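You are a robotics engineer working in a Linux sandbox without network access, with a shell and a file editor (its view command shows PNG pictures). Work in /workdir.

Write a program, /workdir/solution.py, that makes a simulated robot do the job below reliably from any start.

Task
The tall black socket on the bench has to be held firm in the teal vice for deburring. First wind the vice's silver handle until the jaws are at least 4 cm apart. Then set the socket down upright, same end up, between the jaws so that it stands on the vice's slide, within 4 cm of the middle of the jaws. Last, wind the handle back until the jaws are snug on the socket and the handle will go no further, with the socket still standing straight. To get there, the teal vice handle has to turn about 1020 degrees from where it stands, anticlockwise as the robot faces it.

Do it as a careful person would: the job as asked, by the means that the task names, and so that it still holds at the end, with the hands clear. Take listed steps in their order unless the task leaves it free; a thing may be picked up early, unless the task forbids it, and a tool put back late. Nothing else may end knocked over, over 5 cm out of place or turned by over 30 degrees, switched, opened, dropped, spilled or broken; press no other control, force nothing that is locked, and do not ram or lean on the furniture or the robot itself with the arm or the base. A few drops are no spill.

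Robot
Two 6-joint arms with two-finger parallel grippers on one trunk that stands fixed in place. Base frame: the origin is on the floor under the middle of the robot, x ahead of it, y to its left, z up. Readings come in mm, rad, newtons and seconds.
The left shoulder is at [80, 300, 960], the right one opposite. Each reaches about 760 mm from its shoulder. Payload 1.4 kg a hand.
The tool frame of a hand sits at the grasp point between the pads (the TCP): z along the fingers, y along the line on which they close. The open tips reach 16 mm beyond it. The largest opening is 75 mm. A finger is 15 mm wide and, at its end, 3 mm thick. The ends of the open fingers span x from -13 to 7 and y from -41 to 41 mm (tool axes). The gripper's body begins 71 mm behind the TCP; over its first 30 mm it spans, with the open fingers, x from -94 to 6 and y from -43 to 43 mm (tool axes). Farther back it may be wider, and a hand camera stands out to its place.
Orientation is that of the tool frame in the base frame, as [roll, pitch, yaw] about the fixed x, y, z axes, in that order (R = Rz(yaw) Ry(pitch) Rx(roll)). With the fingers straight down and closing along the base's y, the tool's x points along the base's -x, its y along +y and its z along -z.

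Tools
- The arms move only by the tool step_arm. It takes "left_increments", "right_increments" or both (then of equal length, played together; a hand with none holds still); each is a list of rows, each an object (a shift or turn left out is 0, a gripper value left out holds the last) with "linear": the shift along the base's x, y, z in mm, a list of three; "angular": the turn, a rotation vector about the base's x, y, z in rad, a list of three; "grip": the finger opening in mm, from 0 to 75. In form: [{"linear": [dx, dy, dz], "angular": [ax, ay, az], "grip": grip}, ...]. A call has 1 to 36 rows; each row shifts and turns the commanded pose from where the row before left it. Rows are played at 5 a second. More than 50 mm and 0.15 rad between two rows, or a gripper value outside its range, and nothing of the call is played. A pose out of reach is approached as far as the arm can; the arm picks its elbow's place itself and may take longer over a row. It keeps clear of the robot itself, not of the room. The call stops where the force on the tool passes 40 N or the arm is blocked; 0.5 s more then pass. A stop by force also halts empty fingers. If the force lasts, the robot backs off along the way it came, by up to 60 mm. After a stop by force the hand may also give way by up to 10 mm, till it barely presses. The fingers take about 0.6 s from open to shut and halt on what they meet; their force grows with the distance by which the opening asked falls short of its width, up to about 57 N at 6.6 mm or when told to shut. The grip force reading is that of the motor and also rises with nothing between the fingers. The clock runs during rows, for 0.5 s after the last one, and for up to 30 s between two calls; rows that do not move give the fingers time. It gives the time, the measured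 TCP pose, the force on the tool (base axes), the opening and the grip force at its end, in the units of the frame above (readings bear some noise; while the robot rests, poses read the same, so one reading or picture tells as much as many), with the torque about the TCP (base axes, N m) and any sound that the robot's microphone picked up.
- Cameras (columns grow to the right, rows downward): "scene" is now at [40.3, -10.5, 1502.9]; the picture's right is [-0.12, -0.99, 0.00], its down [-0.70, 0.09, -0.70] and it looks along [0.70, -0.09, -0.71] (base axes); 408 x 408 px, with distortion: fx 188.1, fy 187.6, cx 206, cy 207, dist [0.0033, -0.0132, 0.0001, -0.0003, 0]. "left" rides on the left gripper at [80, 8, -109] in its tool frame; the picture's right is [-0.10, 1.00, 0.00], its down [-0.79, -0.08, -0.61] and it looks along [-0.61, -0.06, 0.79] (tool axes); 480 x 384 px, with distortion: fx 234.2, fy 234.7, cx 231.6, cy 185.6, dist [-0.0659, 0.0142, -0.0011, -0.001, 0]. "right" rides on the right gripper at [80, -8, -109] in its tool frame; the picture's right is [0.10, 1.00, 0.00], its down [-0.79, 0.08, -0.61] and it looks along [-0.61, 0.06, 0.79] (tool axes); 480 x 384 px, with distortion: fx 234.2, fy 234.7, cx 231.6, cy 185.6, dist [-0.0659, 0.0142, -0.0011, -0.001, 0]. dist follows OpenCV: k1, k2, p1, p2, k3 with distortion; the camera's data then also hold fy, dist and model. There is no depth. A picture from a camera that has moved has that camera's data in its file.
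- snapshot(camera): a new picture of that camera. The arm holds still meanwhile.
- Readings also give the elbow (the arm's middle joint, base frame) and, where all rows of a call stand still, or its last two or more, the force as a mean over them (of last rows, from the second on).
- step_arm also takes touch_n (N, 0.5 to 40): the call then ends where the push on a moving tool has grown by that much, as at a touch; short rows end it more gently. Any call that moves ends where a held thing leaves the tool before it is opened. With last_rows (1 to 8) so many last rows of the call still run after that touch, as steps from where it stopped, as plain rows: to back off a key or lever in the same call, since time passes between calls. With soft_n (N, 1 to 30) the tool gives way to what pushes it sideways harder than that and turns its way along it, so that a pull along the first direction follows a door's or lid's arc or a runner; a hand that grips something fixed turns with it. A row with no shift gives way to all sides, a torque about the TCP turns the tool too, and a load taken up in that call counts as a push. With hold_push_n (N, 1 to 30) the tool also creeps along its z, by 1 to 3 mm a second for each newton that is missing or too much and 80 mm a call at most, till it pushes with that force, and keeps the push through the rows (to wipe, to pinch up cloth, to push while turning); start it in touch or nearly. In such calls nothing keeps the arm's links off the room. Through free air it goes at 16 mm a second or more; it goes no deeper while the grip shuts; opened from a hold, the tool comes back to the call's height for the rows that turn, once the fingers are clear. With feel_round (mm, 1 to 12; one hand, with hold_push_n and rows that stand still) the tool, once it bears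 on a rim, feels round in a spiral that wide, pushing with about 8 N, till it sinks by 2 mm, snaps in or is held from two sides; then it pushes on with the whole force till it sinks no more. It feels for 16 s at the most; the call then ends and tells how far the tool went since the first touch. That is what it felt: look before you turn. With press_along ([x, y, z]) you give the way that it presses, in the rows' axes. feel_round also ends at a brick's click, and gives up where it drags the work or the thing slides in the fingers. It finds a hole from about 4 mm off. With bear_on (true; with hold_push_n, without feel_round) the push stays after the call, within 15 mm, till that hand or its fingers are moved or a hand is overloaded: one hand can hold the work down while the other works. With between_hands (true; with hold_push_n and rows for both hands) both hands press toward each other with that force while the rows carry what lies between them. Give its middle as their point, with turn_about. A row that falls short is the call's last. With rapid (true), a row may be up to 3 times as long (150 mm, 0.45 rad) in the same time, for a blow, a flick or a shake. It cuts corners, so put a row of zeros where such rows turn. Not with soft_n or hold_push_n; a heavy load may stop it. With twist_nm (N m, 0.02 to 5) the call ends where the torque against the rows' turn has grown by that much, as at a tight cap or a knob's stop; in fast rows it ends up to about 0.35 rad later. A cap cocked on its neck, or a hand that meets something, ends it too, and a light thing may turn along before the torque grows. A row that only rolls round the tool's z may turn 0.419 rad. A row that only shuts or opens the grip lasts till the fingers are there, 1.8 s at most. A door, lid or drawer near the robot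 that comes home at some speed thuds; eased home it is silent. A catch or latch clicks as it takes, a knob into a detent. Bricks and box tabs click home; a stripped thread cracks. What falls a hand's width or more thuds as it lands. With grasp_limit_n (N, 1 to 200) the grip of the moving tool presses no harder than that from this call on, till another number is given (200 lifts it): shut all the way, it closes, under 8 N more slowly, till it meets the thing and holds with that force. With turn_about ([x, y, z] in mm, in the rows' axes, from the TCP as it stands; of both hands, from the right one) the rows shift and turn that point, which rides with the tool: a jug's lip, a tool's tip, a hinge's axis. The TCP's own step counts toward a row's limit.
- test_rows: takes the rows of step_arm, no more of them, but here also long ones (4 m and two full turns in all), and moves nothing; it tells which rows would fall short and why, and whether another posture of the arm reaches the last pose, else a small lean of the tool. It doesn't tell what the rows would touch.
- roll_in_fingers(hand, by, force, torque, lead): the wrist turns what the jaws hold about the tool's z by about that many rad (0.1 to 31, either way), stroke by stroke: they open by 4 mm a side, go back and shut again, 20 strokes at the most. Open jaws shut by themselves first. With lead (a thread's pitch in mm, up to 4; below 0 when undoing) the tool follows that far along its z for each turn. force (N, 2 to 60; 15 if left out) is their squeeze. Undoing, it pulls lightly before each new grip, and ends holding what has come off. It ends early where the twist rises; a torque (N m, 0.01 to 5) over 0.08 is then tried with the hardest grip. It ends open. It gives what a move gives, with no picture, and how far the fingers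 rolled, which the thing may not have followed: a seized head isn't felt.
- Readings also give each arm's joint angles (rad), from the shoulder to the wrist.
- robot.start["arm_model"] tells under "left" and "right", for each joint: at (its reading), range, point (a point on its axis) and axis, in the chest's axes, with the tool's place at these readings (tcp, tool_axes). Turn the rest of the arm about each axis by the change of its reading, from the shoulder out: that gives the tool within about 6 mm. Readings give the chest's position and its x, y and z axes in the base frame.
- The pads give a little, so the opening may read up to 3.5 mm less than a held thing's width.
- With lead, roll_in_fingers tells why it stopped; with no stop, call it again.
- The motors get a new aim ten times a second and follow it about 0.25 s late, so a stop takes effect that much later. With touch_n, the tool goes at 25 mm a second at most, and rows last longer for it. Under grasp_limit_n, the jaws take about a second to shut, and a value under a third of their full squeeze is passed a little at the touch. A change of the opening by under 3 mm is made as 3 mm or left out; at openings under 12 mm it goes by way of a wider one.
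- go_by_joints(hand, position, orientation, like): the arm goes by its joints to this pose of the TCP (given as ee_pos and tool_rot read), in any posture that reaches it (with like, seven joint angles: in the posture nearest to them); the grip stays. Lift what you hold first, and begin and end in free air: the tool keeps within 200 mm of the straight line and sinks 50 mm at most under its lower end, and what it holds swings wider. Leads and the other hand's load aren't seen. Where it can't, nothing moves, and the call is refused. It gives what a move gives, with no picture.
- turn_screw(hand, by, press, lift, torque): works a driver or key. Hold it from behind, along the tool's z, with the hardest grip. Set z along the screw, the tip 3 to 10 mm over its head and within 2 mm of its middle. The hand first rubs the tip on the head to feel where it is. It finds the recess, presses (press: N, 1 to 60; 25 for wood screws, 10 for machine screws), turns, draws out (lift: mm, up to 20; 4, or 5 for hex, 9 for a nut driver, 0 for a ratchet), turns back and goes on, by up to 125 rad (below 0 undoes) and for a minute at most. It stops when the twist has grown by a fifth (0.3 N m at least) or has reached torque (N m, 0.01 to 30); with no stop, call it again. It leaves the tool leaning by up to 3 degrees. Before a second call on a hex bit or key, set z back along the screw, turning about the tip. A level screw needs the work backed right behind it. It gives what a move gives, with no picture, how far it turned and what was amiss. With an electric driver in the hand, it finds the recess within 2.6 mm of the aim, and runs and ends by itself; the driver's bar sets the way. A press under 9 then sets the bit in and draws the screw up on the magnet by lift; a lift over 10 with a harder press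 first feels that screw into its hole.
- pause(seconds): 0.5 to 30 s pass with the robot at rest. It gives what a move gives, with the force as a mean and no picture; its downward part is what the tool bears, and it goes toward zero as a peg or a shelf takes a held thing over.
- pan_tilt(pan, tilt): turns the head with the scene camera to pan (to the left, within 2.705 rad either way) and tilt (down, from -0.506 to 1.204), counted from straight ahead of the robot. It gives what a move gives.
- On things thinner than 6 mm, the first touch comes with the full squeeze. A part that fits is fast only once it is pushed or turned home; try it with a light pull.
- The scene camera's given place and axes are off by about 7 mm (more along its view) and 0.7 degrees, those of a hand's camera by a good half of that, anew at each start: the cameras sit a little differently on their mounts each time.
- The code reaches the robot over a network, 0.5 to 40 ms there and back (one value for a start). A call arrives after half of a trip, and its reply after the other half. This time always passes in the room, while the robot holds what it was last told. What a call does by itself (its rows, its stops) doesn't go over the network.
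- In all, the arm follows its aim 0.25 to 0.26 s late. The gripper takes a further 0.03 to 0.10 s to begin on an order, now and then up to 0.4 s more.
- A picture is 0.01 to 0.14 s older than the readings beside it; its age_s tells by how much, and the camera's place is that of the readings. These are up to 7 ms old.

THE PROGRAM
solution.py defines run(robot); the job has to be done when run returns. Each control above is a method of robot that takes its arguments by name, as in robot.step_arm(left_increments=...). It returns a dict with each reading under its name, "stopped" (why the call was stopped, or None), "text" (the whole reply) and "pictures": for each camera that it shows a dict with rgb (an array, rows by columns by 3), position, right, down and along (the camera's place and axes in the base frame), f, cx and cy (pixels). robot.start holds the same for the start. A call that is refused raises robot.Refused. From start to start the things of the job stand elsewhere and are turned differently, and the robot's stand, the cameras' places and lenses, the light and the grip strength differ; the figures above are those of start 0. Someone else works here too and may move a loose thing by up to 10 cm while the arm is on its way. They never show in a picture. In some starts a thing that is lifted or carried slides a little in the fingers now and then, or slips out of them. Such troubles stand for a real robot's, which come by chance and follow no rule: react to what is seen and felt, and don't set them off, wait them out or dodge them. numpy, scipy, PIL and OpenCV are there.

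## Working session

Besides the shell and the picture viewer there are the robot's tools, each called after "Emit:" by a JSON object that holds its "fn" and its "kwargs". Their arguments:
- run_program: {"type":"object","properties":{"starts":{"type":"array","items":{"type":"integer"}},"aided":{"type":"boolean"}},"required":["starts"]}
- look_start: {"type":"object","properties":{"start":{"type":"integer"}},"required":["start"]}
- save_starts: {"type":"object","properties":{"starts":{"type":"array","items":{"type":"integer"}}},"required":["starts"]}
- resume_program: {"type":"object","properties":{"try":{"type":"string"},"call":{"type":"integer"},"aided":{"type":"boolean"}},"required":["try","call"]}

Start 0 reads:
time_s: 0.0
left_ee_pos: [394.4, 300.5, 891.7]
left_tool_rot: [3.14, -0.011, 3.136]
left_contact_force: [-0.5, 0.0, -0.3]
left_wrist_torque: [0.01, 0.0, -0.03]
left_grip_width: 74.9
left_grip_force: 0.0
left_joint angles: [0.0, 0.461, 0.0, 1.611, 1.08, 1.573, -0.003]
left_elbow: [196.9, 299.9, 1197.0]
right_ee_pos: [396.8, -300.6, 883.8]
right_tool_rot: [3.135, -0.002, 3.142]
right_contact_force: [-0.3, 0.0, 0.3]
right_wrist_torque: [0.0, 0.03, -0.01]
right_grip_width: 74.9
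right_grip_force: 0.1
right_joint angles: [-0.005, 0.469, 0.0, 1.628, 1.045, 1.564, -0.005]
right_elbow: [199.1, -301.0, 1194.9]
chest position: [0.1, 0.0, 960.0]
chest axes: [[1.0, 0.0, 0.0], [0.0, 1.0, 0.0], [0.0, 0.0, 1.0]]
head pan, tilt: [-0.122, 0.789]
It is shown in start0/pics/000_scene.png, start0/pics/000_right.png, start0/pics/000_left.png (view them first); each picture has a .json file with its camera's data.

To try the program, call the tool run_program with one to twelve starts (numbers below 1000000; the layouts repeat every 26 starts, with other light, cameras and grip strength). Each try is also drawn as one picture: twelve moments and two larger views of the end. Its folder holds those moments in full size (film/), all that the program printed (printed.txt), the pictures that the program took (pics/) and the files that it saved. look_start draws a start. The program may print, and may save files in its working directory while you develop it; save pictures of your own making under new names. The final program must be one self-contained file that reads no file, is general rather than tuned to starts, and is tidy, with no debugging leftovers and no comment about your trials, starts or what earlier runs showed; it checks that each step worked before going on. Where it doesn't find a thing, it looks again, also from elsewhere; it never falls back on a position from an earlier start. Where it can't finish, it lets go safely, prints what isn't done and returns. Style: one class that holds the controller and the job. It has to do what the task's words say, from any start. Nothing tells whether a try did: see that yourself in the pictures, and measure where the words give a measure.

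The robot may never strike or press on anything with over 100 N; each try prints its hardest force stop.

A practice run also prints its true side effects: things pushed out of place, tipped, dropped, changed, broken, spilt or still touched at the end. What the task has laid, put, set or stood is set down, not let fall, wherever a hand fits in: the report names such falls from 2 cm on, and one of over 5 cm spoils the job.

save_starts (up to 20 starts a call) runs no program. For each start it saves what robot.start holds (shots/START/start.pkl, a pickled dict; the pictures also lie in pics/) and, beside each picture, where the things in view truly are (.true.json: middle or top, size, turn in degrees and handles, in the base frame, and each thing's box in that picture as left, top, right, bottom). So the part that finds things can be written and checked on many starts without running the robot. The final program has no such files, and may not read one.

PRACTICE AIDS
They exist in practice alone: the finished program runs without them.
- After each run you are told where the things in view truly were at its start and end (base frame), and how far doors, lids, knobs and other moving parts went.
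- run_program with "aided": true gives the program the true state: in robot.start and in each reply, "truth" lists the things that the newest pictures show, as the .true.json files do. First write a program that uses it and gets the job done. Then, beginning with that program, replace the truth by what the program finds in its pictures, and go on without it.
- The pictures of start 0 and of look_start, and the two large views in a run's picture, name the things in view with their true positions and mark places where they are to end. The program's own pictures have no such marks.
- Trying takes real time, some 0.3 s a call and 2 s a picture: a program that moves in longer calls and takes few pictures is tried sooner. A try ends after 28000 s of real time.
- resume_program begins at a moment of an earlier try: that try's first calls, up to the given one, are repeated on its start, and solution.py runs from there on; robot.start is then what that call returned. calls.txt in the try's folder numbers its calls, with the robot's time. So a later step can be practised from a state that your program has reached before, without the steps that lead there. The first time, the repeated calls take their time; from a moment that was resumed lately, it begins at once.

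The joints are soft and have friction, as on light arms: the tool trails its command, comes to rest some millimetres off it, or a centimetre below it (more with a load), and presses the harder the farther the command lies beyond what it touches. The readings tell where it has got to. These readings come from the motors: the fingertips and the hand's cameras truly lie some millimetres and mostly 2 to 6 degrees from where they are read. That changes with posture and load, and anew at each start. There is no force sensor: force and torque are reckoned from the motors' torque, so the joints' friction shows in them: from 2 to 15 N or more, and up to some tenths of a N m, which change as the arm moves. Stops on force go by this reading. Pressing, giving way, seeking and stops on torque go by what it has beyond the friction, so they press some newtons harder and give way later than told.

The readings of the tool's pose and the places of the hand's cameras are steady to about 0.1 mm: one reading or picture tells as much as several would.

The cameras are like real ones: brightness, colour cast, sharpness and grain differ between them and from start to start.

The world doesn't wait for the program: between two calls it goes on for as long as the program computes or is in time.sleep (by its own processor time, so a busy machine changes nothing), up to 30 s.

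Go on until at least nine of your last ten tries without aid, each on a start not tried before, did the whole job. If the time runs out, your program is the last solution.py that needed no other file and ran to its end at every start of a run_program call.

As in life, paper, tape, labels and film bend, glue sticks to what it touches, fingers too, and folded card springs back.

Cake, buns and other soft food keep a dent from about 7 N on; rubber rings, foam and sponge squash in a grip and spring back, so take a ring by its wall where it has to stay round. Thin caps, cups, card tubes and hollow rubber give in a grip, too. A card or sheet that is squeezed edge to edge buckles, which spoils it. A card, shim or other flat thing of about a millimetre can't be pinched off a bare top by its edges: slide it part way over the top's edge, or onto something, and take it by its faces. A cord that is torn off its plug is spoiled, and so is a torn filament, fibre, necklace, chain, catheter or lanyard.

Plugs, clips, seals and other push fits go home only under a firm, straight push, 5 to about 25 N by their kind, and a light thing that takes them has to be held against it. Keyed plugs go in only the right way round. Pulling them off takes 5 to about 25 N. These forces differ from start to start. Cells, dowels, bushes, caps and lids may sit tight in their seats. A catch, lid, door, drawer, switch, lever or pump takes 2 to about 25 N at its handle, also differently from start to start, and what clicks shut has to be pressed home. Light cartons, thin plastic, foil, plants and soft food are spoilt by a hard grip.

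```bash
cd /workdir; ls -laR . | head -50; cat start0/pics/*.json; nproc; free -g; python3 -V
```

```text
.:
total 16
drwxr-xr-x  4 agent agent 4096 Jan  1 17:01 .
drwxr-xr-x 22 root  root  4096 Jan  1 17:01 ..
drwxr-xr-x  2 agent agent 4096 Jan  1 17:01 pics
drwxr-xr-x  3 agent agent 4096 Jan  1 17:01 start0

./pics:
total 8
drwxr-xr-x 2 agent agent 4096 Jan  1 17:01 .
drwxr-xr-x 4 agent agent 4096 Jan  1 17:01 ..

./start0:
total 12
drwxr-xr-x 3 agent agent 4096 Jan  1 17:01 .
drwxr-xr-x 4 agent agent 4096 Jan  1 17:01 ..
drwxr-xr-x 2 agent agent 4096 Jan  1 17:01 pics

./start0/pics:
total 756
drwxr-xr-x 2 agent agent   4096 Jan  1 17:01 .
drwxr-xr-x 3 agent agent   4096 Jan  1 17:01 ..
-rw-r--r-- 1 agent agent    275 Jan  1  1970 000_left.json
-rw-r--r-- 1 agent agent 227158 Jan  1  1970 000_left.png
-rw-r--r-- 1 agent agent    273 Jan  1  1970 000_right.json
-rw-r--r-- 1 agent agent 271667 Jan  1  1970 000_right.png
-rw-r--r-- 1 agent agent    274 Jan  1  1970 000_scene.json
-rw-r--r-- 1 agent agent 247375 Jan  1  1970 000_scene.png
{"position": [316.0, 308.2, 1002.3], "right": [0.1019, 0.9947, 0.0011], "down": [0.7939, -0.0821, 0.6026], "along": [0.5996, -0.0605, -0.798], "f": 234.2, "cx": 231.6, "cy": 185.6, "fy": 234.7, "dist": [-0.0659, 0.0142, -0.0011, -0.001, 0], "model": "radial", "age_s": 0.048}{"position": [317.2, -309.5, 992.7], "right": [-0.0976, 0.9952, 0.0075], "down": [0.789, 0.0728, 0.6099], "along": [0.6065, 0.0655, -0.7924], "f": 234.2, "cx": 231.6, "cy": 185.6, "fy": 234.7, "dist": [-0.0659, 0.0142, -0.0011, -0.001, 0], "model": "radial", "age_s": 0.02}{"position": [40.3, -10.5, 1502.9], "right": [-0.1212, -0.9926, 0.0], "down": [-0.7043, 0.086, -0.7047], "along": [0.6995, -0.0854, -0.7095], "f": 188.1, "cx": 206.0, "cy": 207.0, "fy": 187.6, "dist":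 [0.0033, -0.0132, 0.0001, -0.0003, 0], "model": "radial", "age_s": 0.028}2
               total        used        free      shared  buff/cache   available
Mem:               3           0           3           0           0           3
Swap:              0           0           0
Python 3.13.15
```

View /workdir/start0/pics/000_scene.png

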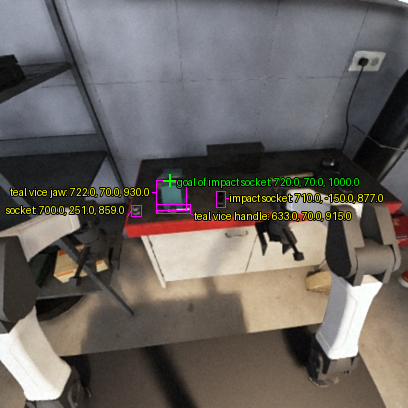

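View /workdir/start0/pics/000_right.png

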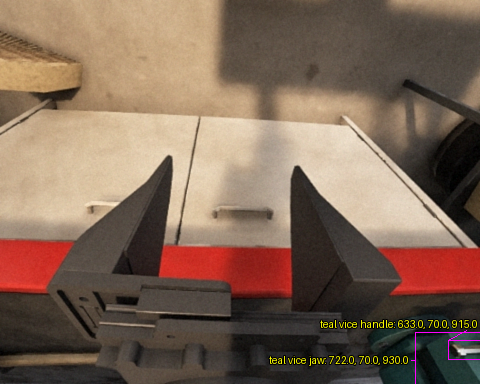

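View /workdir/start0/pics/000_left.png

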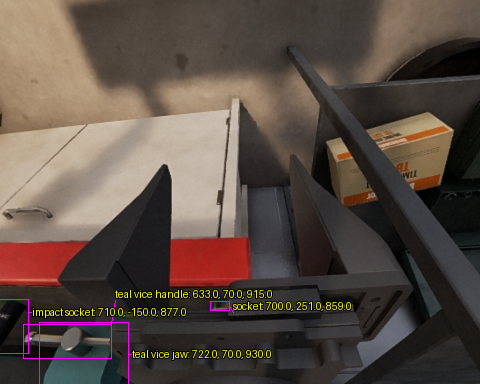

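Emit:
{"fn": "save_starts", "kwargs": {"starts": [0,1,2,3,4,5,6,7,8,9,10,11,12]}}

```text
shots/0: start.pkl, pics/000_scene.true.json, pics/000_right.true.json, pics/000_left.true.json
shots/1: start.pkl, pics/000_scene.true.json, pics/000_right.true.json, pics/000_left.true.json
shots/2: start.pkl, pics/000_scene.true.json, pics/000_right.true.json, pics/000_left.true.json
shots/3: start.pkl, pics/000_scene.true.json, pics/000_right.true.json, pics/000_left.true.json
shots/4: start.pkl, pics/000_scene.true.json, pics/000_right.true.json, pics/000_left.true.json
shots/5: start.pkl, pics/000_scene.true.json, pics/000_right.true.json, pics/000_left.true.json
shots/6: start.pkl, pics/000_scene.true.json, pics/000_right.true.json, pics/000_left.true.json
shots/7: start.pkl, pics/000_scene.true.json, pics/000_right.true.json, pics/000_left.true.json
shots/8: start.pkl, pics/000_scene.true.json, pics/000_right.true.json, pics/000_left.true.json
shots/9: start.pkl, pics/000_scene.true.json, pics/000_right.true.json, pics/000_left.true.json
shots/10: start.pkl, pics/000_scene.true.json, pics/000_right.true.json, pics/000_left.true.json
shots/11: start.pkl, pics/000_scene.true.json, pics/000_right.true.json, pics/000_left.true.json
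shots/12: start.pkl, pics/000_scene.true.json, pics/000_right.true.json, pics/000_left.true.json
```

Emit:
{"fn": "look_start", "kwargs": {"start": 1}}

```text
time_s: 0.0
left_ee_pos: [397.3, 299.6, 885.0]
left_tool_rot: [3.137, 0.003, 3.131]
left_contact_force: [0.0, -0.3, -1.7]
left_wrist_torque: [-0.03, 0.06, -0.01]
left_grip_width: 75.0
left_grip_force: 0.1
left_joint angles: [0.005, 0.466, 0.0, 1.628, 1.044, 1.576, -0.005]
left_elbow: [198.0, 298.9, 1196.0]
right_ee_pos: [397.1, -300.5, 884.3]
right_tool_rot: [3.134, 0.0, 3.141]
right_contact_force: [0.6, -0.1, -0.6]
right_wrist_torque: [-0.03, -0.01, -0.02]
right_grip_width: 75.0
right_grip_force: 0.0
right_joint angles: [-0.005, 0.468, 0.0, 1.628, 1.045, 1.564, -0.005]
right_elbow: [199.0, -301.1, 1196.0]
chest position: [-0.0, -0.0, 959.8]
chest axes: [[1.0, 0.0, 0.0], [0.0, 1.0, 0.0], [0.0, 0.0, 1.0]]
head pan, tilt: [0.093, 0.897]
pictures: runs/002_start1/pics/000_scene.png, runs/002_start1/pics/000_right.png, runs/002_start1/pics/000_left.png
```

Emit:
{"fn": "save_starts", "kwargs": {"starts": [13,14,15,16,17,18,19,20,21,22,23,24,25]}}

```text
shots/13: start.pkl, pics/000_scene.true.json, pics/000_right.true.json, pics/000_left.true.json
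shots/14: start.pkl, pics/000_scene.true.json, pics/000_right.true.json, pics/000_left.true.json
shots/15: start.pkl, pics/000_scene.true.json, pics/000_right.true.json, pics/000_left.true.json
shots/16: start.pkl, pics/000_scene.true.json, pics/000_right.true.json, pics/000_left.true.json
shots/17: start.pkl, pics/000_scene.true.json, pics/000_right.true.json, pics/000_left.true.json
shots/18: start.pkl, pics/000_scene.true.json, pics/000_right.true.json, pics/000_left.true.json
shots/19: start.pkl, pics/000_scene.true.json, pics/000_right.true.json, pics/000_left.true.json
shots/20: start.pkl, pics/000_scene.true.json, pics/000_right.true.json, pics/000_left.true.json
shots/21: start.pkl, pics/000_scene.true.json, pics/000_right.true.json, pics/000_left.true.json
shots/22: start.pkl, pics/000_scene.true.json, pics/000_right.true.json, pics/000_left.true.json
shots/23: start.pkl, pics/000_scene.true.json, pics/000_right.true.json, pics/000_left.true.json
shots/24: start.pkl, pics/000_scene.true.json, pics/000_right.true.json, pics/000_left.true.json
shots/25: start.pkl, pics/000_scene.true.json, pics/000_right.true.json, pics/000_left.true.json
```

```bash
cd /workdir; cat shots/0/pics/000_scene.true.json; echo; cat shots/0/pics/000_left.true.json; echo; python3 -c "
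import pickle,pprint
d=pickle.load(open('shots/0/start.pkl','rb'))
for k,v in d.items():
    if k=='pictures':
        for c,p in v.items(): print(c,{a:(b if a!='rgb' else b.shape) for a,b in p.items()})
    else: print(k,':',pprint.pformat(v,width=200))
"
```

```text
{"time_s": 0.0, "things": [{"name": "teal vice handle", "centre": [633.0, 70.0, 915.0], "handles": [[630.0, 115.0, 915.0]], "moves": "turns", "axis": [-1.0, 0.0, 0.0], "pivot": [633.0, 70.0, 915.0], "now": 1620.0, "shut_open": [0.0, 2880.0], "box": [156, 204, 190, 213]}, {"name": "impact socket", "centre": [710.0, -150.0, 877.0], "size": [35.0, 35.0, 75.0], "yaw": -90.0, "tilt": 0, "foot_top_z": [840.0, 915.0], "box": [216, 191, 225, 207]}, {"name": "teal vice jaws", "top": [729.0, 70.0, 937.0], "size": [110.0, 25.0], "yaw": -90.0}, {"name": "socket", "centre": [700.0, 251.0, 859.0], "size": [39.0, 39.0, 38.0], "yaw": -90.0, "tilt": 0, "foot_top_z": [840.0, 878.0], "box": [131, 205, 141, 216]}, {"name": "teal vice jaw", "centre": [722.0, 70.0, 930.0], "moves": "slides", "axis": [-1.0, 0.0, 0.0], "now": 27.0, "shut_open": [0.0, 48.0], "box": [156, 180, 186, 210]}]}
{"time_s": 0.0, "things": [{"name": "teal vice handle", "centre": [633.0, 70.0, 915.0], "handles": [[630.0, 115.0, 915.0]], "moves": "turns", "axis": [-1.0, 0.0, 0.0], "pivot": [633.0, 70.0, 915.0], "now": 1620.0, "shut_open": [0.0, 2880.0], "box": [23, 324, 111, 358]}, {"name": "impact socket", "centre": [710.0, -150.0, 877.0], "size": [35.0, 35.0, 75.0], "yaw": -90.0, "tilt": 0, "foot_top_z": [840.0, 915.0], "box": [-24, 299, 28, 353]}, {"name": "teal vice jaws", "top": [729.0, 70.0, 937.0], "size": [110.0, 25.0], "yaw": -90.0}, {"name": "socket", "centre": [700.0, 251.0, 859.0], "size": [39.0, 39.0, 38.0], "yaw": -90.0, "tilt": 0, "foot_top_z":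 [840.0, 878.0], "box": [210, 301, 229, 310]}, {"name": "teal vice jaw", "centre": [722.0, 70.0, 930.0], "moves": "slides", "axis": [-1.0, 0.0, 0.0], "now": 27.0, "shut_open": [0.0, 48.0], "box": [39, 322, 128, 392]}]}
stopped : None
text : ('time_s: 0.0\n'
 'left_ee_pos: [394.4, 300.5, 891.7]\n'
 'left_tool_rot: [3.14, -0.011, 3.136]\n'
 'left_contact_force: [-0.5, 0.0, -0.3]\n'
 'left_wrist_torque: [0.01, 0.0, -0.03]\n'
 'left_grip_width: 74.9\n'
 'left_grip_force: 0.0\n'
 'left_joint angles: [0.0, 0.461, 0.0, 1.611, 1.08, 1.573, -0.003]\n'
 'left_elbow: [196.9, 299.9, 1197.0]\n'
 'right_ee_pos: [396.8, -300.6, 883.8]\n'
 'right_tool_rot: [3.135, -0.002, 3.142]\n'
 'right_contact_force: [-0.3, 0.0, 0.3]\n'
 'right_wrist_torque: [0.0, 0.03, -0.01]\n'
 'right_grip_width: 74.9\n'
 'right_grip_force: 0.1\n'
 'right_joint angles: [-0.005, 0.469, 0.0, 1.628, 1.045, 1.564, -0.005]\n'
 'right_elbow: [199.1, -301.0, 1194.9]\n'
 'chest position: [0.1, 0.0, 960.0]\n'
 'chest axes: [[1.0, 0.0, 0.0], [0.0, 1.0, 0.0], [0.0, 0.0, 1.0]]\n'
 'head pan, tilt: [-0.122, 0.789]')
time_s : 0.0
left_ee_pos : [394.4, 300.5, 891.7]
left_tool_rot : [3.14, -0.011, 3.136]
left_contact_force : [-0.5, 0.0, -0.3]
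left_wrist_torque : [0.01, 0.0, -0.03]
left_grip_width : 74.9
left_grip_force : 0.0
left_joint angles : [0.0, 0.461, 0.0, 1.611, 1.08, 1.573, -0.003]
left_elbow : [196.9, 299.9, 1197.0]
right_ee_pos : [396.8, -300.6, 883.8]
right_tool_rot : [3.135, -0.002, 3.142]
right_contact_force : [-0.3, 0.0, 0.3]
right_wrist_torque : [0.0, 0.03, -0.01]
right_grip_width : 74.9
right_grip_force : 0.1
right_joint angles : [-0.005, 0.469, 0.0, 1.628, 1.045, 1.564, -0.005]
right_elbow : [199.1, -301.0, 1194.9]
chest position : [0.1, 0.0, 960.0]
chest axes : [[1.0, 0.0, 0.0], [0.0, 1.0, 0.0], [0.0, 0.0, 1.0]]
head pan, tilt : [-0.122, 0.789]
scene {'position': array([  40.3,  -10.5, 1502.9]), 'right': array([-0.1212, -0.9926,  0.    ]), 'down': array([-0.7043,  0.086 , -0.7047]), 'along': array([ 0.6995, -0.0854, -0.7095]), 'f': 188.1, 'cx': 206.0, 'cy': 207.0, 'fy': 187.6, 'dist': array([ 0.0033, -0.0132,  0.0001, -0.0003,  0.    ]), 'model': 'radial', 'age_s': 0.028, 'rgb': (408, 408, 3)}
right {'position': array([ 317.2, -309.5,  992.7]), 'right': array([-0.0976,  0.9952,  0.0075]), 'down': array([0.789 , 0.0728, 0.6099]), 'along': array([ 0.6065,  0.0655, -0.7924]), 'f': 234.2, 'cx': 231.6, 'cy': 185.6, 'fy': 234.7, 'dist': array([-0.0659,  0.0142, -0.0011, -0.001 ,  0.    ]), 'model': 'radial', 'age_s': 0.02, 'rgb': (384, 480, 3)}
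left {'position': array([ 316. ,  308.2, 1002.3]), 'right': array([0.1019, 0.9947, 0.0011]), 'down': array([ 0.7939, -0.0821,  0.6026]), 'along': array([ 0.5996, -0.0605, -0.798 ]), 'f': 234.2, 'cx': 231.6, 'cy': 185.6, 'fy': 234.7, 'dist': array([-0.0659,  0.0142, -0.0011, -0.001 ,  0.    ]), 'model': 'radial', 'age_s': 0.048, 'rgb': (384, 480, 3)}
arm_model : {'left': {'at': [0.0007, 0.46007, 0.0, 1.61129, 1.08088, 1.57324, -0.00419],
          'axis': [[0.0, 0.0, -1.0], [0.0006, 1.0, 0.0], [0.0, 0.0, 0.0], [0.0006, 1.0, 0.0], [0.0006, 1.0, 0.0], [0.9999, -0.0006, -0.0108], [0.0108, -0.0025, 0.9999]],
          'point': [[60.0, 300.0, -40.9], [80.0, 300.0, 0.0], [80.0, 300.0, 0.0], [197.2, 299.9, 236.5], [441.0, 299.7, 171.6], [479.7, 299.7, 97.2], [439.8, 299.9, 62.3]],
          'range': [[-2.58309, 3.01942], [-1.53589, 2.05949], [0.0, 0.0], [0.03491, 3.05433], [-1.53589, 1.53589], [0.03491, 3.10669], [-2.05949, 2.05949]],
          'slides': [False, False, False, False, False, False, False],
          'tcp': [394.4, 300.4, -68.2],
          'tool_axes': [[-0.9999, 0.0049, 0.0108], [0.0049, 1.0, 0.0024], [-0.0108, 0.0025, -0.9999]]},
 'right': {'at': [-0.00471, 0.46897, 0.0, 1.62874, 1.04598, 1.56364, -0.00471],
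           'axis': [[0.0, 0.0, 1.0], [0.0047, 1.0, 0.0], [0.0, 0.0, 0.0], [0.0047, 1.0, 0.0], [0.0047, 1.0, 0.0], [-1.0, 0.0047, 0.0021], [-0.002, 0.0072, -1.0]],
           'point': [[60.0, -300.0, -40.9], [80.0, -300.1, 0.0], [80.0, -300.1, 0.0], [199.3, -300.6, 235.5], [441.3, -301.8, 164.1], [480.6, -302.0, 90.1], [441.0, -301.5, 54.8]],
           'range': [[-2.58309, 3.01942], [-1.53589, 2.05949], [0.0, 0.0], [0.03491, 3.05433], [-1.53589, 1.53589], [0.03491, 3.10669], [-2.05949, 2.05949]],
           'slides': [False, False, False, False, False, False, False],
           'tcp': [396.8, -300.6, -76.1],
           'tool_axes': [[-1.0, -0.0001, 0.002], [0.0, 1.0, 0.0072], [-0.002, 0.0072, -1.0]]}}
```

```bash
cd /workdir; python3 -c "
import json,pickle
for s in range(26):
    t=json.load(open(f'shots/{s}/pics/000_scene.true.json'))['things']
    d=pickle.load(open(f'shots/{s}/start.pkl','rb'))
    print(s, d['head pan, tilt'] if 'head pan, tilt' in d else '', d['chest position'], d['pictures']['scene']['position'], d['pictures']['scene']['f'], d['pictures']['left']['f'])
    for o in t:
        o.pop('box',None)
        print('   ',json.dumps(o).replace('\"',''))
"
python3 -c "
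from PIL import Image
W=Image.new('RGB',(408*4,408*3))
for k in range(12):
    W.paste(Image.open(f'shots/{k}/pics/000_scene.png'),((k%4)*408,(k//4)*408))
W.save('m1.png')
"
```

```text
0 [-0.122, 0.789] [0.1, 0.0, 960.0] [  40.3  -10.5 1502.9] 188.1 234.2
    {name: teal vice handle, centre: [633.0, 70.0, 915.0], handles: [[630.0, 115.0, 915.0]], moves: turns, axis: [-1.0, 0.0, 0.0], pivot: [633.0, 70.0, 915.0], now: 1620.0, shut_open: [0.0, 2880.0]}
    {name: impact socket, centre: [710.0, -150.0, 877.0], size: [35.0, 35.0, 75.0], yaw: -90.0, tilt: 0, foot_top_z: [840.0, 915.0]}
    {name: teal vice jaws, top: [729.0, 70.0, 937.0], size: [110.0, 25.0], yaw: -90.0}
    {name: socket, centre: [700.0, 251.0, 859.0], size: [39.0, 39.0, 38.0], yaw: -90.0, tilt: 0, foot_top_z: [840.0, 878.0]}
    {name: teal vice jaw, centre: [722.0, 70.0, 930.0], moves: slides, axis: [-1.0, 0.0, 0.0], now: 27.0, shut_open: [0.0, 48.0]}
1 [0.093, 0.897] [-0.0, -0.0, 959.8] [  34.5    7.5 1493.9] 187.4 234.2
    {name: teal vice handle, centre: [633.0, 70.0, 915.0], handles: [[630.0, 115.0, 915.0]], moves: turns, axis: [-1.0, 0.0, 0.0], pivot: [633.0, 70.0, 915.0], now: 1620.0, shut_open: [0.0, 2880.0]}
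    {name: impact socket, centre: [710.0, -150.0, 877.0], size: [35.0, 35.0, 75.0], yaw: -90.0, tilt: 0, foot_top_z: [840.0, 915.0]}
    {name: socket, centre: [700.0, 251.0, 859.0], size: [39.0, 39.0, 38.0], yaw: -90.0, tilt: 0, foot_top_z: [840.0, 878.0]}
    {name: teal vice jaw, centre: [722.0, 70.0, 930.0], moves: slides, axis: [-1.0, 0.0, 0.0], now: 27.0, shut_open: [0.0, 48.0]}
2 [0.01, 0.969] [0.1, 0.1, 959.8] [3.0200e+01 8.0000e-01 1.4883e+03] 187.4 234.2
    {name: teal vice handle, centre: [533.0, 70.0, 915.0], handles: [[530.0, 115.0, 915.0]], moves: turns, axis: [-1.0, 0.0, 0.0], pivot: [533.0, 70.0, 915.0], now: 1620.0, shut_open: [0.0, 2880.0]}
    {name: impact socket, centre: [610.0, -150.0, 877.0], size: [35.0, 35.0, 75.0], yaw: -90.0, tilt: 0, foot_top_z: [840.0, 915.0]}
    {name: teal vice jaws, top: [630.0, 70.0, 937.0], size: [110.0, 25.0], yaw: -90.0}
    {name: socket, centre: [600.0, 251.0, 859.0], size: [39.0, 39.0, 38.0], yaw: -90.0, tilt: 0, foot_top_z: [840.0, 878.0]}
    {name: teal vice jaw, centre: [622.0, 70.0, 930.0], moves: slides, axis: [-1.0, 0.0, 0.0], now: 27.0, shut_open: [0.0, 48.0]}
3 [-0.077, 0.695] [0.1, -0.1, 960.0] [  45.1   -7.  1511.4] 200.6 234.2
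    {name: teal vice handle, centre: [533.0, 20.0, 915.0], handles: [[530.0, 65.0, 915.0]], moves: turns, axis: [-1.0, 0.0, 0.0], pivot: [533.0, 20.0, 915.0], now: 1620.0, shut_open: [0.0, 2880.0]}
    {name: impact socket, centre: [610.0, -200.0, 877.0], size: [35.0, 35.0, 75.0], yaw: -90.0, tilt: 0, foot_top_z: [840.0, 915.0]}
    {name: teal vice jaws, top: [630.0, 20.0, 937.0], size: [110.0, 25.0], yaw: -90.0}
    {name: socket, centre: [600.0, 201.0, 859.0], size: [39.0, 39.0, 38.0], yaw: -90.0, tilt: 0, foot_top_z: [840.0, 878.0]}
    {name: teal vice jaw, centre: [622.0, 20.0, 930.0], moves: slides, axis: [-1.0, 0.0, 0.0], now: 27.0, shut_open: [0.0, 48.0]}
4 [0.098, 0.775] [0.1, -0.0, 960.0] [  41.2    8.6 1504.2] 190.9 234.2
    {name: teal vice handle, centre: [633.0, 20.0, 915.0], handles: [[630.0, 65.0, 915.0]], moves: turns, axis: [-1.0, 0.0, 0.0], pivot: [633.0, 20.0, 915.0], now: 1620.0, shut_open: [0.0, 2880.0]}
    {name: impact socket, centre: [710.0, -200.0, 877.0], size: [35.0, 35.0, 75.0], yaw: -90.0, tilt: 0, foot_top_z: [840.0, 915.0]}
    {name: teal vice jaws, top: [729.0, 20.0, 937.0], size: [110.0, 25.0], yaw: -90.0}
    {name: socket, centre: [700.0, 201.0, 859.0], size: [39.0, 39.0, 38.0], yaw: -90.0, tilt: 0, foot_top_z: [840.0, 878.0]}
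    {name: teal vice jaw, centre: [722.0, 20.0, 930.0], moves: slides, axis: [-1.0, 0.0, 0.0], now: 27.0, shut_open: [0.0, 48.0]}
5 [0.192, 0.656] [0.1, 0.1, 959.8] [  45.3   17.7 1515. ] 201.2 234.2
    {name: teal vice handle, centre: [533.0, 170.0, 915.0], handles: [[530.0, 215.0, 915.0]], moves: turns, axis: [-1.0, 0.0, 0.0], pivot: [533.0, 170.0, 915.0], now: 1620.0, shut_open: [0.0, 2880.0]}
    {name: impact socket, centre: [610.0, -50.0, 877.0], size: [35.0, 35.0, 75.0], yaw: -90.0, tilt: 0, foot_top_z: [840.0, 915.0]}
    {name: socket, centre: [600.0, 351.0, 859.0], size: [39.0, 39.0, 38.0], yaw: -90.0, tilt: 0, foot_top_z: [840.0, 878.0]}
    {name: teal vice jaw, centre: [622.0, 170.0, 930.0], moves: slides, axis: [-1.0, 0.0, 0.0], now: 27.0, shut_open: [0.0, 48.0]}
    {name: socket, centre: [441.0, 722.0, 949.0], size: [32.0, 32.0, 38.0], yaw: -101.0, tilt: 0, foot_top_z: [930.0, 968.0]}
6 [-0.11, 0.958] [-0.1, 0.1, 960.0] [  30.4   -8.4 1489. ] 202.2 234.2
    {name: teal vice handle, centre: [583.0, 20.0, 915.0], handles: [[580.0, 65.0, 915.0]], moves: turns, axis: [-1.0, 0.0, 0.0], pivot: [583.0, 20.0, 915.0], now: 1620.0, shut_open: [0.0, 2880.0]}
    {name: impact socket, centre: [660.0, -200.0, 877.0], size: [35.0, 35.0, 75.0], yaw: -90.0, tilt: 0, foot_top_z: [840.0, 915.0]}
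    {name: teal vice jaws, top: [680.0, 20.0, 937.0], size: [110.0, 25.0], yaw: -90.0}
    {name: socket, centre: [650.0, 201.0, 859.0], size: [39.0, 39.0, 38.0], yaw: -90.0, tilt: 0, foot_top_z: [840.0, 878.0]}
    {name: teal vice jaw, centre: [672.0, 20.0, 930.0], moves: slides, axis: [-1.0, 0.0, 0.0], now: 27.0, shut_open: [0.0, 48.0]}
7 [-0.073, 0.855] [0.1, -0.0, 960.1] [  37.1   -6.1 1497.3] 208.9 234.2
    {name: teal vice handle, centre: [533.0, 70.0, 915.0], handles: [[530.0, 115.0, 915.0]], moves: turns, axis: [-1.0, 0.0, 0.0], pivot: [533.0, 70.0, 915.0], now: 1620.0, shut_open: [0.0, 2880.0]}
    {name: impact socket, centre: [610.0, -150.0, 877.0], size: [35.0, 35.0, 75.0], yaw: -90.0, tilt: 0, foot_top_z: [840.0, 915.0]}
    {name: teal vice jaws, top: [630.0, 70.0, 937.0], size: [110.0, 25.0], yaw: -90.0}
    {name: socket, centre: [600.0, 251.0, 859.0], size: [39.0, 39.0, 38.0], yaw: -90.0, tilt: 0, foot_top_z: [840.0, 878.0]}
    {name: teal vice jaw, centre: [622.0, 70.0, 930.0], moves: slides, axis: [-1.0, 0.0, 0.0], now: 27.0, shut_open: [0.0, 48.0]}
8 [0.152, 0.684] [-0.0, 0.0, 959.8] [  44.7   13.9 1512.3] 195.6 234.2
    {name: teal vice handle, centre: [633.0, 20.0, 915.0], handles: [[630.0, 65.0, 915.0]], moves: turns, axis: [-1.0, 0.0, 0.0], pivot: [633.0, 20.0, 915.0], now: 1620.0, shut_open: [0.0, 2880.0]}
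    {name: impact socket, centre: [710.0, -200.0, 877.0], size: [35.0, 35.0, 75.0], yaw: -90.0, tilt: 0, foot_top_z: [840.0, 915.0]}
    {name: teal vice jaws, top: [729.0, 20.0, 937.0], size: [110.0, 25.0], yaw: -90.0}
    {name: socket, centre: [700.0, 201.0, 859.0], size: [39.0, 39.0, 38.0], yaw: -90.0, tilt: 0, foot_top_z: [840.0, 878.0]}
    {name: teal vice jaw, centre: [722.0, 20.0, 930.0], moves: slides, axis: [-1.0, 0.0, 0.0], now: 27.0, shut_open: [0.0, 48.0]}
    {name: moving half of the red hose pliers, centre: [547.0, 716.0, 936.0], moves: turns, axis: [0.01, 0.0, 1.0], pivot: [559.0, 673.0, 937.0], now: 0.0, shut_open: [0.0, 30.0]}
9 [-0.045, 1.0] [0.0, -0.0, 960.1] [  28.    -3.3 1485.9] 183.9 234.2
    {name: teal vice handle, centre: [533.0, 20.0, 915.0], handles: [[530.0, 65.0, 915.0]], moves: turns, axis: [-1.0, 0.0, 0.0], pivot: [533.0, 20.0, 915.0], now: 1620.0, shut_open: [0.0, 2880.0]}
    {name: impact socket, centre: [610.0, -200.0, 877.0], size: [35.0, 35.0, 75.0], yaw: -90.0, tilt: 0, foot_top_z: [840.0, 915.0]}
    {name: teal vice jaws, top: [630.0, 20.0, 937.0], size: [110.0, 25.0], yaw: -90.0}
    {name: socket, centre: [600.0, 201.0, 859.0], size: [39.0, 39.0, 38.0], yaw: -90.0, tilt: 0, foot_top_z: [840.0, 878.0]}
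    {name: teal vice jaw, centre: [622.0, 20.0, 930.0], moves: slides, axis: [-1.0, 0.0, 0.0], now: 27.0, shut_open: [0.0, 48.0]}
    {name: moving half of the red hose pliers, centre: [447.0, 716.0, 936.0], moves: turns, axis: [0.01, 0.0, 1.0], pivot: [459.0, 673.0, 937.0], now: 0.0, shut_open: [0.0, 30.0]}
10 [0.134, 0.686] [-0.0, -0.2, 960.0] [  44.9   12.2 1512.1] 185.4 234.2
    {name: teal vice handle, centre: [583.0, 70.0, 915.0], handles: [[580.0, 115.0, 915.0]], moves: turns, axis: [-1.0, 0.0, 0.0], pivot: [583.0, 70.0, 915.0], now: 1620.0, shut_open: [0.0, 2880.0]}
    {name: impact socket, centre: [660.0, -150.0, 877.0], size: [35.0, 35.0, 75.0], yaw: -90.0, tilt: 0, foot_top_z: [840.0, 915.0]}
    {name: teal vice jaws, top: [680.0, 70.0, 937.0], size: [110.0, 25.0], yaw: -90.0}
    {name: socket, centre: [650.0, 251.0, 859.0], size: [39.0, 39.0, 38.0], yaw: -90.0, tilt: 0, foot_top_z: [840.0, 878.0]}
    {name: teal vice jaw, centre: [672.0, 70.0, 930.0], moves: slides, axis: [-1.0, 0.0, 0.0], now: 27.0, shut_open: [0.0, 48.0]}
11 [0.267, 0.744] [0.1, -0.0, 960.0] [  40.    23.5 1507. ] 196.2 234.2
    {name: teal vice handle, centre: [533.0, 120.0, 915.0], handles: [[530.0, 165.0, 915.0]], moves: turns, axis: [-1.0, 0.0, 0.0], pivot: [533.0, 120.0, 915.0], now: 1620.0, shut_open: [0.0, 2880.0]}
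    {name: impact socket, centre: [610.0, -100.0, 877.0], size: [35.0, 35.0, 75.0], yaw: -90.0, tilt: 0, foot_top_z: [840.0, 915.0]}
    {name: socket, centre: [600.0, 301.0, 859.0], size: [39.0, 39.0, 38.0], yaw: -90.0, tilt: 0, foot_top_z: [840.0, 878.0]}
    {name: teal vice jaw, centre: [622.0, 120.0, 930.0], moves: slides, axis: [-1.0, 0.0, 0.0], now: 27.0, shut_open: [0.0, 48.0]}
12 [0.126, 0.88] [-0.2, -0.1, 960.0] [  35.2   10.3 1495.3] 216.0 234.2
    {name: teal vice handle, centre: [583.0, 120.0, 915.0], handles: [[580.0, 165.0, 915.0]], moves: turns, axis: [-1.0, 0.0, 0.0], pivot: [583.0, 120.0, 915.0], now: 1620.0, shut_open: [0.0, 2880.0]}
    {name: impact socket, centre: [660.0, -100.0, 877.0], size: [35.0, 35.0, 75.0], yaw: -90.0, tilt: 0, foot_top_z: [840.0, 915.0]}
    {name: socket, centre: [650.0, 301.0, 859.0], size: [39.0, 39.0, 38.0], yaw: -90.0, tilt: 0, foot_top_z: [840.0, 878.0]}
    {name: teal vice jaw, centre: [672.0, 120.0, 930.0], moves: slides, axis: [-1.0, 0.0, 0.0], now: 27.0, shut_open: [0.0, 48.0]}
13 [0.028, 0.953] [0.4, 0.1, 960.1] [  31.2    2.2 1489.4] 220.1 234.2
    {name: teal vice handle, centre: [533.0, 120.0, 915.0], handles: [[530.0, 165.0, 915.0]], moves: turns, axis: [-1.0, 0.0, 0.0], pivot: [533.0, 120.0, 915.0], now: 1620.0, shut_open: [0.0, 2880.0]}
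    {name: impact socket, centre: [610.0, -100.0, 877.0], size: [35.0, 35.0, 75.0], yaw: -90.0, tilt: 0, foot_top_z: [840.0, 915.0]}
    {name: socket, centre: [600.0, 301.0, 859.0], size: [39.0, 39.0, 38.0], yaw: -90.0, tilt: 0, foot_top_z: [840.0, 878.0]}
    {name: teal vice jaw, centre: [622.0, 120.0, 930.0], moves: slides, axis: [-1.0, 0.0, 0.0], now: 27.0, shut_open: [0.0, 48.0]}
14 [0.173, 0.691] [0.1, 0.1, 960.0] [  44.2   15.7 1511.7] 192.7 234.2
    {name: teal vice handle, centre: [533.0, 120.0, 915.0], handles: [[530.0, 165.0, 915.0]], moves: turns, axis: [-1.0, 0.0, 0.0], pivot: [533.0, 120.0, 915.0], now: 1620.0, shut_open: [0.0, 2880.0]}
    {name: impact socket, centre: [610.0, -100.0, 877.0], size: [35.0, 35.0, 75.0], yaw: -90.0, tilt: 0, foot_top_z: [840.0, 915.0]}
    {name: socket, centre: [600.0, 301.0, 859.0], size: [39.0, 39.0, 38.0], yaw: -90.0, tilt: 0, foot_top_z: [840.0, 878.0]}
    {name: teal vice jaw, centre: [622.0, 120.0, 930.0], moves: slides, axis: [-1.0, 0.0, 0.0], now: 27.0, shut_open: [0.0, 48.0]}
15 [0.253, 0.806] [0.0, -0.0, 959.9] [  37.2   21.5 1501.4] 222.3 234.2
    {name: teal vice handle, centre: [533.0, 170.0, 915.0], handles: [[530.0, 215.0, 915.0]], moves: turns, axis: [-1.0, 0.0, 0.0], pivot: [533.0, 170.0, 915.0], now: 1620.0, shut_open: [0.0, 2880.0]}
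    {name: impact socket, centre: [610.0, -50.0, 877.0], size: [35.0, 35.0, 75.0], yaw: -90.0, tilt: 0, foot_top_z: [840.0, 915.0]}
    {name: socket, centre: [600.0, 351.0, 859.0], size: [39.0, 39.0, 38.0], yaw: -90.0, tilt: 0, foot_top_z: [840.0, 878.0]}
    {name: teal vice jaw, centre: [622.0, 170.0, 930.0], moves: slides, axis: [-1.0, 0.0, 0.0], now: 27.0, shut_open: [0.0, 48.0]}
    {name: socket, centre: [441.0, 722.0, 949.0], size: [32.0, 32.0, 38.0], yaw: -101.0, tilt: 0, foot_top_z: [930.0, 968.0]}
16 [0.129, 0.742] [-0.1, -0.0, 959.9] [  43.7   11.8 1506. ] 188.0 234.2
    {name: teal vice handle, centre: [533.0, 20.0, 915.0], handles: [[530.0, 65.0, 915.0]], moves: turns, axis: [-1.0, 0.0, 0.0], pivot: [533.0, 20.0, 915.0], now: 1620.0, shut_open: [0.0, 2880.0]}
    {name: impact socket, centre: [610.0, -200.0, 877.0], size: [35.0, 35.0, 75.0], yaw: -90.0, tilt: 0, foot_top_z: [840.0, 915.0]}
    {name: teal vice jaws, top: [630.0, 20.0, 937.0], size: [110.0, 25.0], yaw: -90.0}
    {name: socket, centre: [600.0, 201.0, 859.0], size: [39.0, 39.0, 38.0], yaw: -90.0, tilt: 0, foot_top_z: [840.0, 878.0]}
    {name: teal vice jaw, centre: [622.0, 20.0, 930.0], moves: slides, axis: [-1.0, 0.0, 0.0], now: 27.0, shut_open: [0.0, 48.0]}
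    {name: moving half of the red hose pliers, centre: [447.0, 716.0, 936.0], moves: turns, axis: [0.01, 0.0, 1.0], pivot: [459.0, 673.0, 937.0], now: 0.0, shut_open: [0.0, 30.0]}
17 [0.073, 0.97] [0.2, 0.0, 959.9] [  29.8    5.6 1488.1] 218.2 234.2
    {name: teal vice handle, centre: [533.0, 20.0, 915.0], handles: [[530.0, 65.0, 915.0]], moves: turns, axis: [-1.0, 0.0, 0.0], pivot: [533.0, 20.0, 915.0], now: 1620.0, shut_open: [0.0, 2880.0]}
    {name: impact socket, centre: [610.0, -200.0, 877.0], size: [35.0, 35.0, 75.0], yaw: -90.0, tilt: 0, foot_top_z: [840.0, 915.0]}
    {name: teal vice jaws, top: [630.0, 20.0, 937.0], size: [110.0, 25.0], yaw: -90.0}
    {name: socket, centre: [600.0, 201.0, 859.0], size: [39.0, 39.0, 38.0], yaw: -90.0, tilt: 0, foot_top_z: [840.0, 878.0]}
    {name: teal vice jaw, centre: [622.0, 20.0, 930.0], moves: slides, axis: [-1.0, 0.0, 0.0], now: 27.0, shut_open: [0.0, 48.0]}
18 [-0.073, 0.918] [-0.1, 0.2, 959.9] [  33.3   -5.9 1492.2] 187.1 234.2
    {name: teal vice handle, centre: [533.0, 70.0, 915.0], handles: [[530.0, 115.0, 915.0]], moves: turns, axis: [-1.0, 0.0, 0.0], pivot: [533.0, 70.0, 915.0], now: 1620.0, shut_open: [0.0, 2880.0]}
    {name: impact socket, centre: [610.0, -150.0, 877.0], size: [35.0, 35.0, 75.0], yaw: -90.0, tilt: 0, foot_top_z: [840.0, 915.0]}
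    {name: teal vice jaws, top: [630.0, 70.0, 937.0], size: [110.0, 25.0], yaw: -90.0}
    {name: socket, centre: [600.0, 251.0, 859.0], size: [39.0, 39.0, 38.0], yaw: -90.0, tilt: 0, foot_top_z: [840.0, 878.0]}
    {name: teal vice jaw, centre: [622.0, 70.0, 930.0], moves: slides, axis: [-1.0, 0.0, 0.0], now: 27.0, shut_open: [0.0, 48.0]}
19 [-0.047, 0.705] [0.1, 0.1, 959.9] [  44.9   -4.2 1510.5] 195.3 234.2
    {name: teal vice handle, centre: [583.0, 70.0, 915.0], handles: [[580.0, 115.0, 915.0]], moves: turns, axis: [-1.0, 0.0, 0.0], pivot: [583.0, 70.0, 915.0], now: 1620.0, shut_open: [0.0, 2880.0]}
    {name: impact socket, centre: [660.0, -150.0, 877.0], size: [35.0, 35.0, 75.0], yaw: -90.0, tilt: 0, foot_top_z: [840.0, 915.0]}
    {name: socket, centre: [650.0, 251.0, 859.0], size: [39.0, 39.0, 38.0], yaw: -90.0, tilt: 0, foot_top_z: [840.0, 878.0]}
    {name: teal vice jaw, centre: [672.0, 70.0, 930.0], moves: slides, axis: [-1.0, 0.0, 0.0], now: 27.0, shut_open: [0.0, 48.0]}
20 [0.059, 0.754] [-0.0, 0.1, 960.0] [  42.5    5.2 1506.1] 208.9 234.2
    {name: teal vice handle, centre: [533.0, 70.0, 915.0], handles: [[530.0, 115.0, 915.0]], moves: turns, axis: [-1.0, 0.0, 0.0], pivot: [533.0, 70.0, 915.0], now: 1620.0, shut_open: [0.0, 2880.0]}
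    {name: impact socket, centre: [610.0, -150.0, 877.0], size: [35.0, 35.0, 75.0], yaw: -90.0, tilt: 0, foot_top_z: [840.0, 915.0]}
    {name: teal vice jaws, top: [630.0, 70.0, 937.0], size: [110.0, 25.0], yaw: -90.0}
    {name: socket, centre: [600.0, 251.0, 859.0], size: [39.0, 39.0, 38.0], yaw: -90.0, tilt: 0, foot_top_z: [840.0, 878.0]}
    {name: teal vice jaw, centre: [622.0, 70.0, 930.0], moves: slides, axis: [-1.0, 0.0, 0.0], now: 27.0, shut_open: [0.0, 48.0]}
21 [0.229, 0.717] [0.1, 0.1, 959.9] [  42.    20.6 1509.2] 199.5 234.2
    {name: teal vice handle, centre: [633.0, 70.0, 915.0], handles: [[630.0, 115.0, 915.0]], moves: turns, axis: [-1.0, 0.0, 0.0], pivot: [633.0, 70.0, 915.0], now: 1620.0, shut_open: [0.0, 2880.0]}
    {name: impact socket, centre: [710.0, -150.0, 877.0], size: [35.0, 35.0, 75.0], yaw: -90.0, tilt: 0, foot_top_z: [840.0, 915.0]}
    {name: socket, centre: [700.0, 251.0, 859.0], size: [39.0, 39.0, 38.0], yaw: -90.0, tilt: 0, foot_top_z: [840.0, 878.0]}
    {name: teal vice jaw, centre: [722.0, 70.0, 930.0], moves: slides, axis: [-1.0, 0.0, 0.0], now: 27.0, shut_open: [0.0, 48.0]}
22 [0.201, 0.602] [0.2, 0.1, 960.1] [  47.1   19.  1519.9] 205.9 234.2
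    {name: teal vice handle, centre: [633.0, 70.0, 915.0], handles: [[630.0, 115.0, 915.0]], moves: turns, axis: [-1.0, 0.0, 0.0], pivot: [633.0, 70.0, 915.0], now: 1620.0, shut_open: [0.0, 2880.0]}
    {name: impact socket, centre: [710.0, -150.0, 877.0], size: [35.0, 35.0, 75.0], yaw: -90.0, tilt: 0, foot_top_z: [840.0, 915.0]}
    {name: teal vice jaws, top: [729.0, 70.0, 937.0], size: [110.0, 25.0], yaw: -90.0}
    {name: socket, centre: [700.0, 251.0, 859.0], size: [39.0, 39.0, 38.0], yaw: -90.0, tilt: 0, foot_top_z: [840.0, 878.0]}
    {name: teal vice jaw, centre: [722.0, 70.0, 930.0], moves: slides, axis: [-1.0, 0.0, 0.0], now: 27.0, shut_open: [0.0, 48.0]}
23 [0.031, 0.674] [-0.1, -0.0, 959.8] [  46.3    2.9 1513.3] 195.0 234.2
    {name: teal vice handle, centre: [583.0, -30.0, 915.0], handles: [[580.0, 15.0, 915.0]], moves: turns, axis: [-1.0, 0.0, 0.0], pivot: [583.0, -30.0, 915.0], now: 1620.0, shut_open: [0.0, 2880.0]}
    {name: impact socket, centre: [660.0, -250.0, 877.0], size: [35.0, 35.0, 75.0], yaw: -90.0, tilt: 0, foot_top_z: [840.0, 915.0]}
    {name: teal vice jaws, top: [680.0, -30.0, 937.0], size: [110.0, 25.0], yaw: -90.0}
    {name: socket, centre: [650.0, 151.0, 859.0], size: [39.0, 39.0, 38.0], yaw: -90.0, tilt: 0, foot_top_z: [840.0, 878.0]}
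    {name: teal vice jaw, centre: [672.0, -30.0, 930.0], moves: slides, axis: [-1.0, 0.0, 0.0], now: 27.0, shut_open: [0.0, 48.0]}
24 [0.148, 0.789] [-0.1, -0.0, 960.0] [  40.    12.9 1503. ] 193.9 234.2
    {name: teal vice handle, centre: [533.0, 170.0, 915.0], handles: [[530.0, 215.0, 915.0]], moves: turns, axis: [-1.0, 0.0, 0.0], pivot: [533.0, 170.0, 915.0], now: 1620.0, shut_open: [0.0, 2880.0]}
    {name: impact socket, centre: [610.0, -50.0, 877.0], size: [35.0, 35.0, 75.0], yaw: -90.0, tilt: 0, foot_top_z: [840.0, 915.0]}
    {name: socket, centre: [600.0, 351.0, 859.0], size: [39.0, 39.0, 38.0], yaw: -90.0, tilt: 0, foot_top_z: [840.0, 878.0]}
    {name: teal vice jaw, centre: [622.0, 170.0, 930.0], moves: slides, axis: [-1.0, 0.0, 0.0], now: 27.0, shut_open: [0.0, 48.0]}
    {name: socket, centre: [441.0, 722.0, 949.0], size: [32.0, 32.0, 38.0], yaw: -101.0, tilt: 0, foot_top_z: [930.0, 968.0]}
25 [0.171, 0.777] [0.1, -0.1, 960.0] [  40.3   14.8 1504.1] 206.3 234.2
    {name: teal vice handle, centre: [533.0, 120.0, 915.0], handles: [[530.0, 165.0, 915.0]], moves: turns, axis: [-1.0, 0.0, 0.0], pivot: [533.0, 120.0, 915.0], now: 1620.0, shut_open: [0.0, 2880.0]}
    {name: impact socket, centre: [610.0, -100.0, 877.0], size: [35.0, 35.0, 75.0], yaw: -90.0, tilt: 0, foot_top_z: [840.0, 915.0]}
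    {name: socket, centre: [600.0, 301.0, 859.0], size: [39.0, 39.0, 38.0], yaw: -90.0, tilt: 0, foot_top_z: [840.0, 878.0]}
    {name: teal vice jaw, centre: [622.0, 120.0, 930.0], moves: slides, axis: [-1.0, 0.0, 0.0], now: 27.0, shut_open: [0.0, 48.0]}
```

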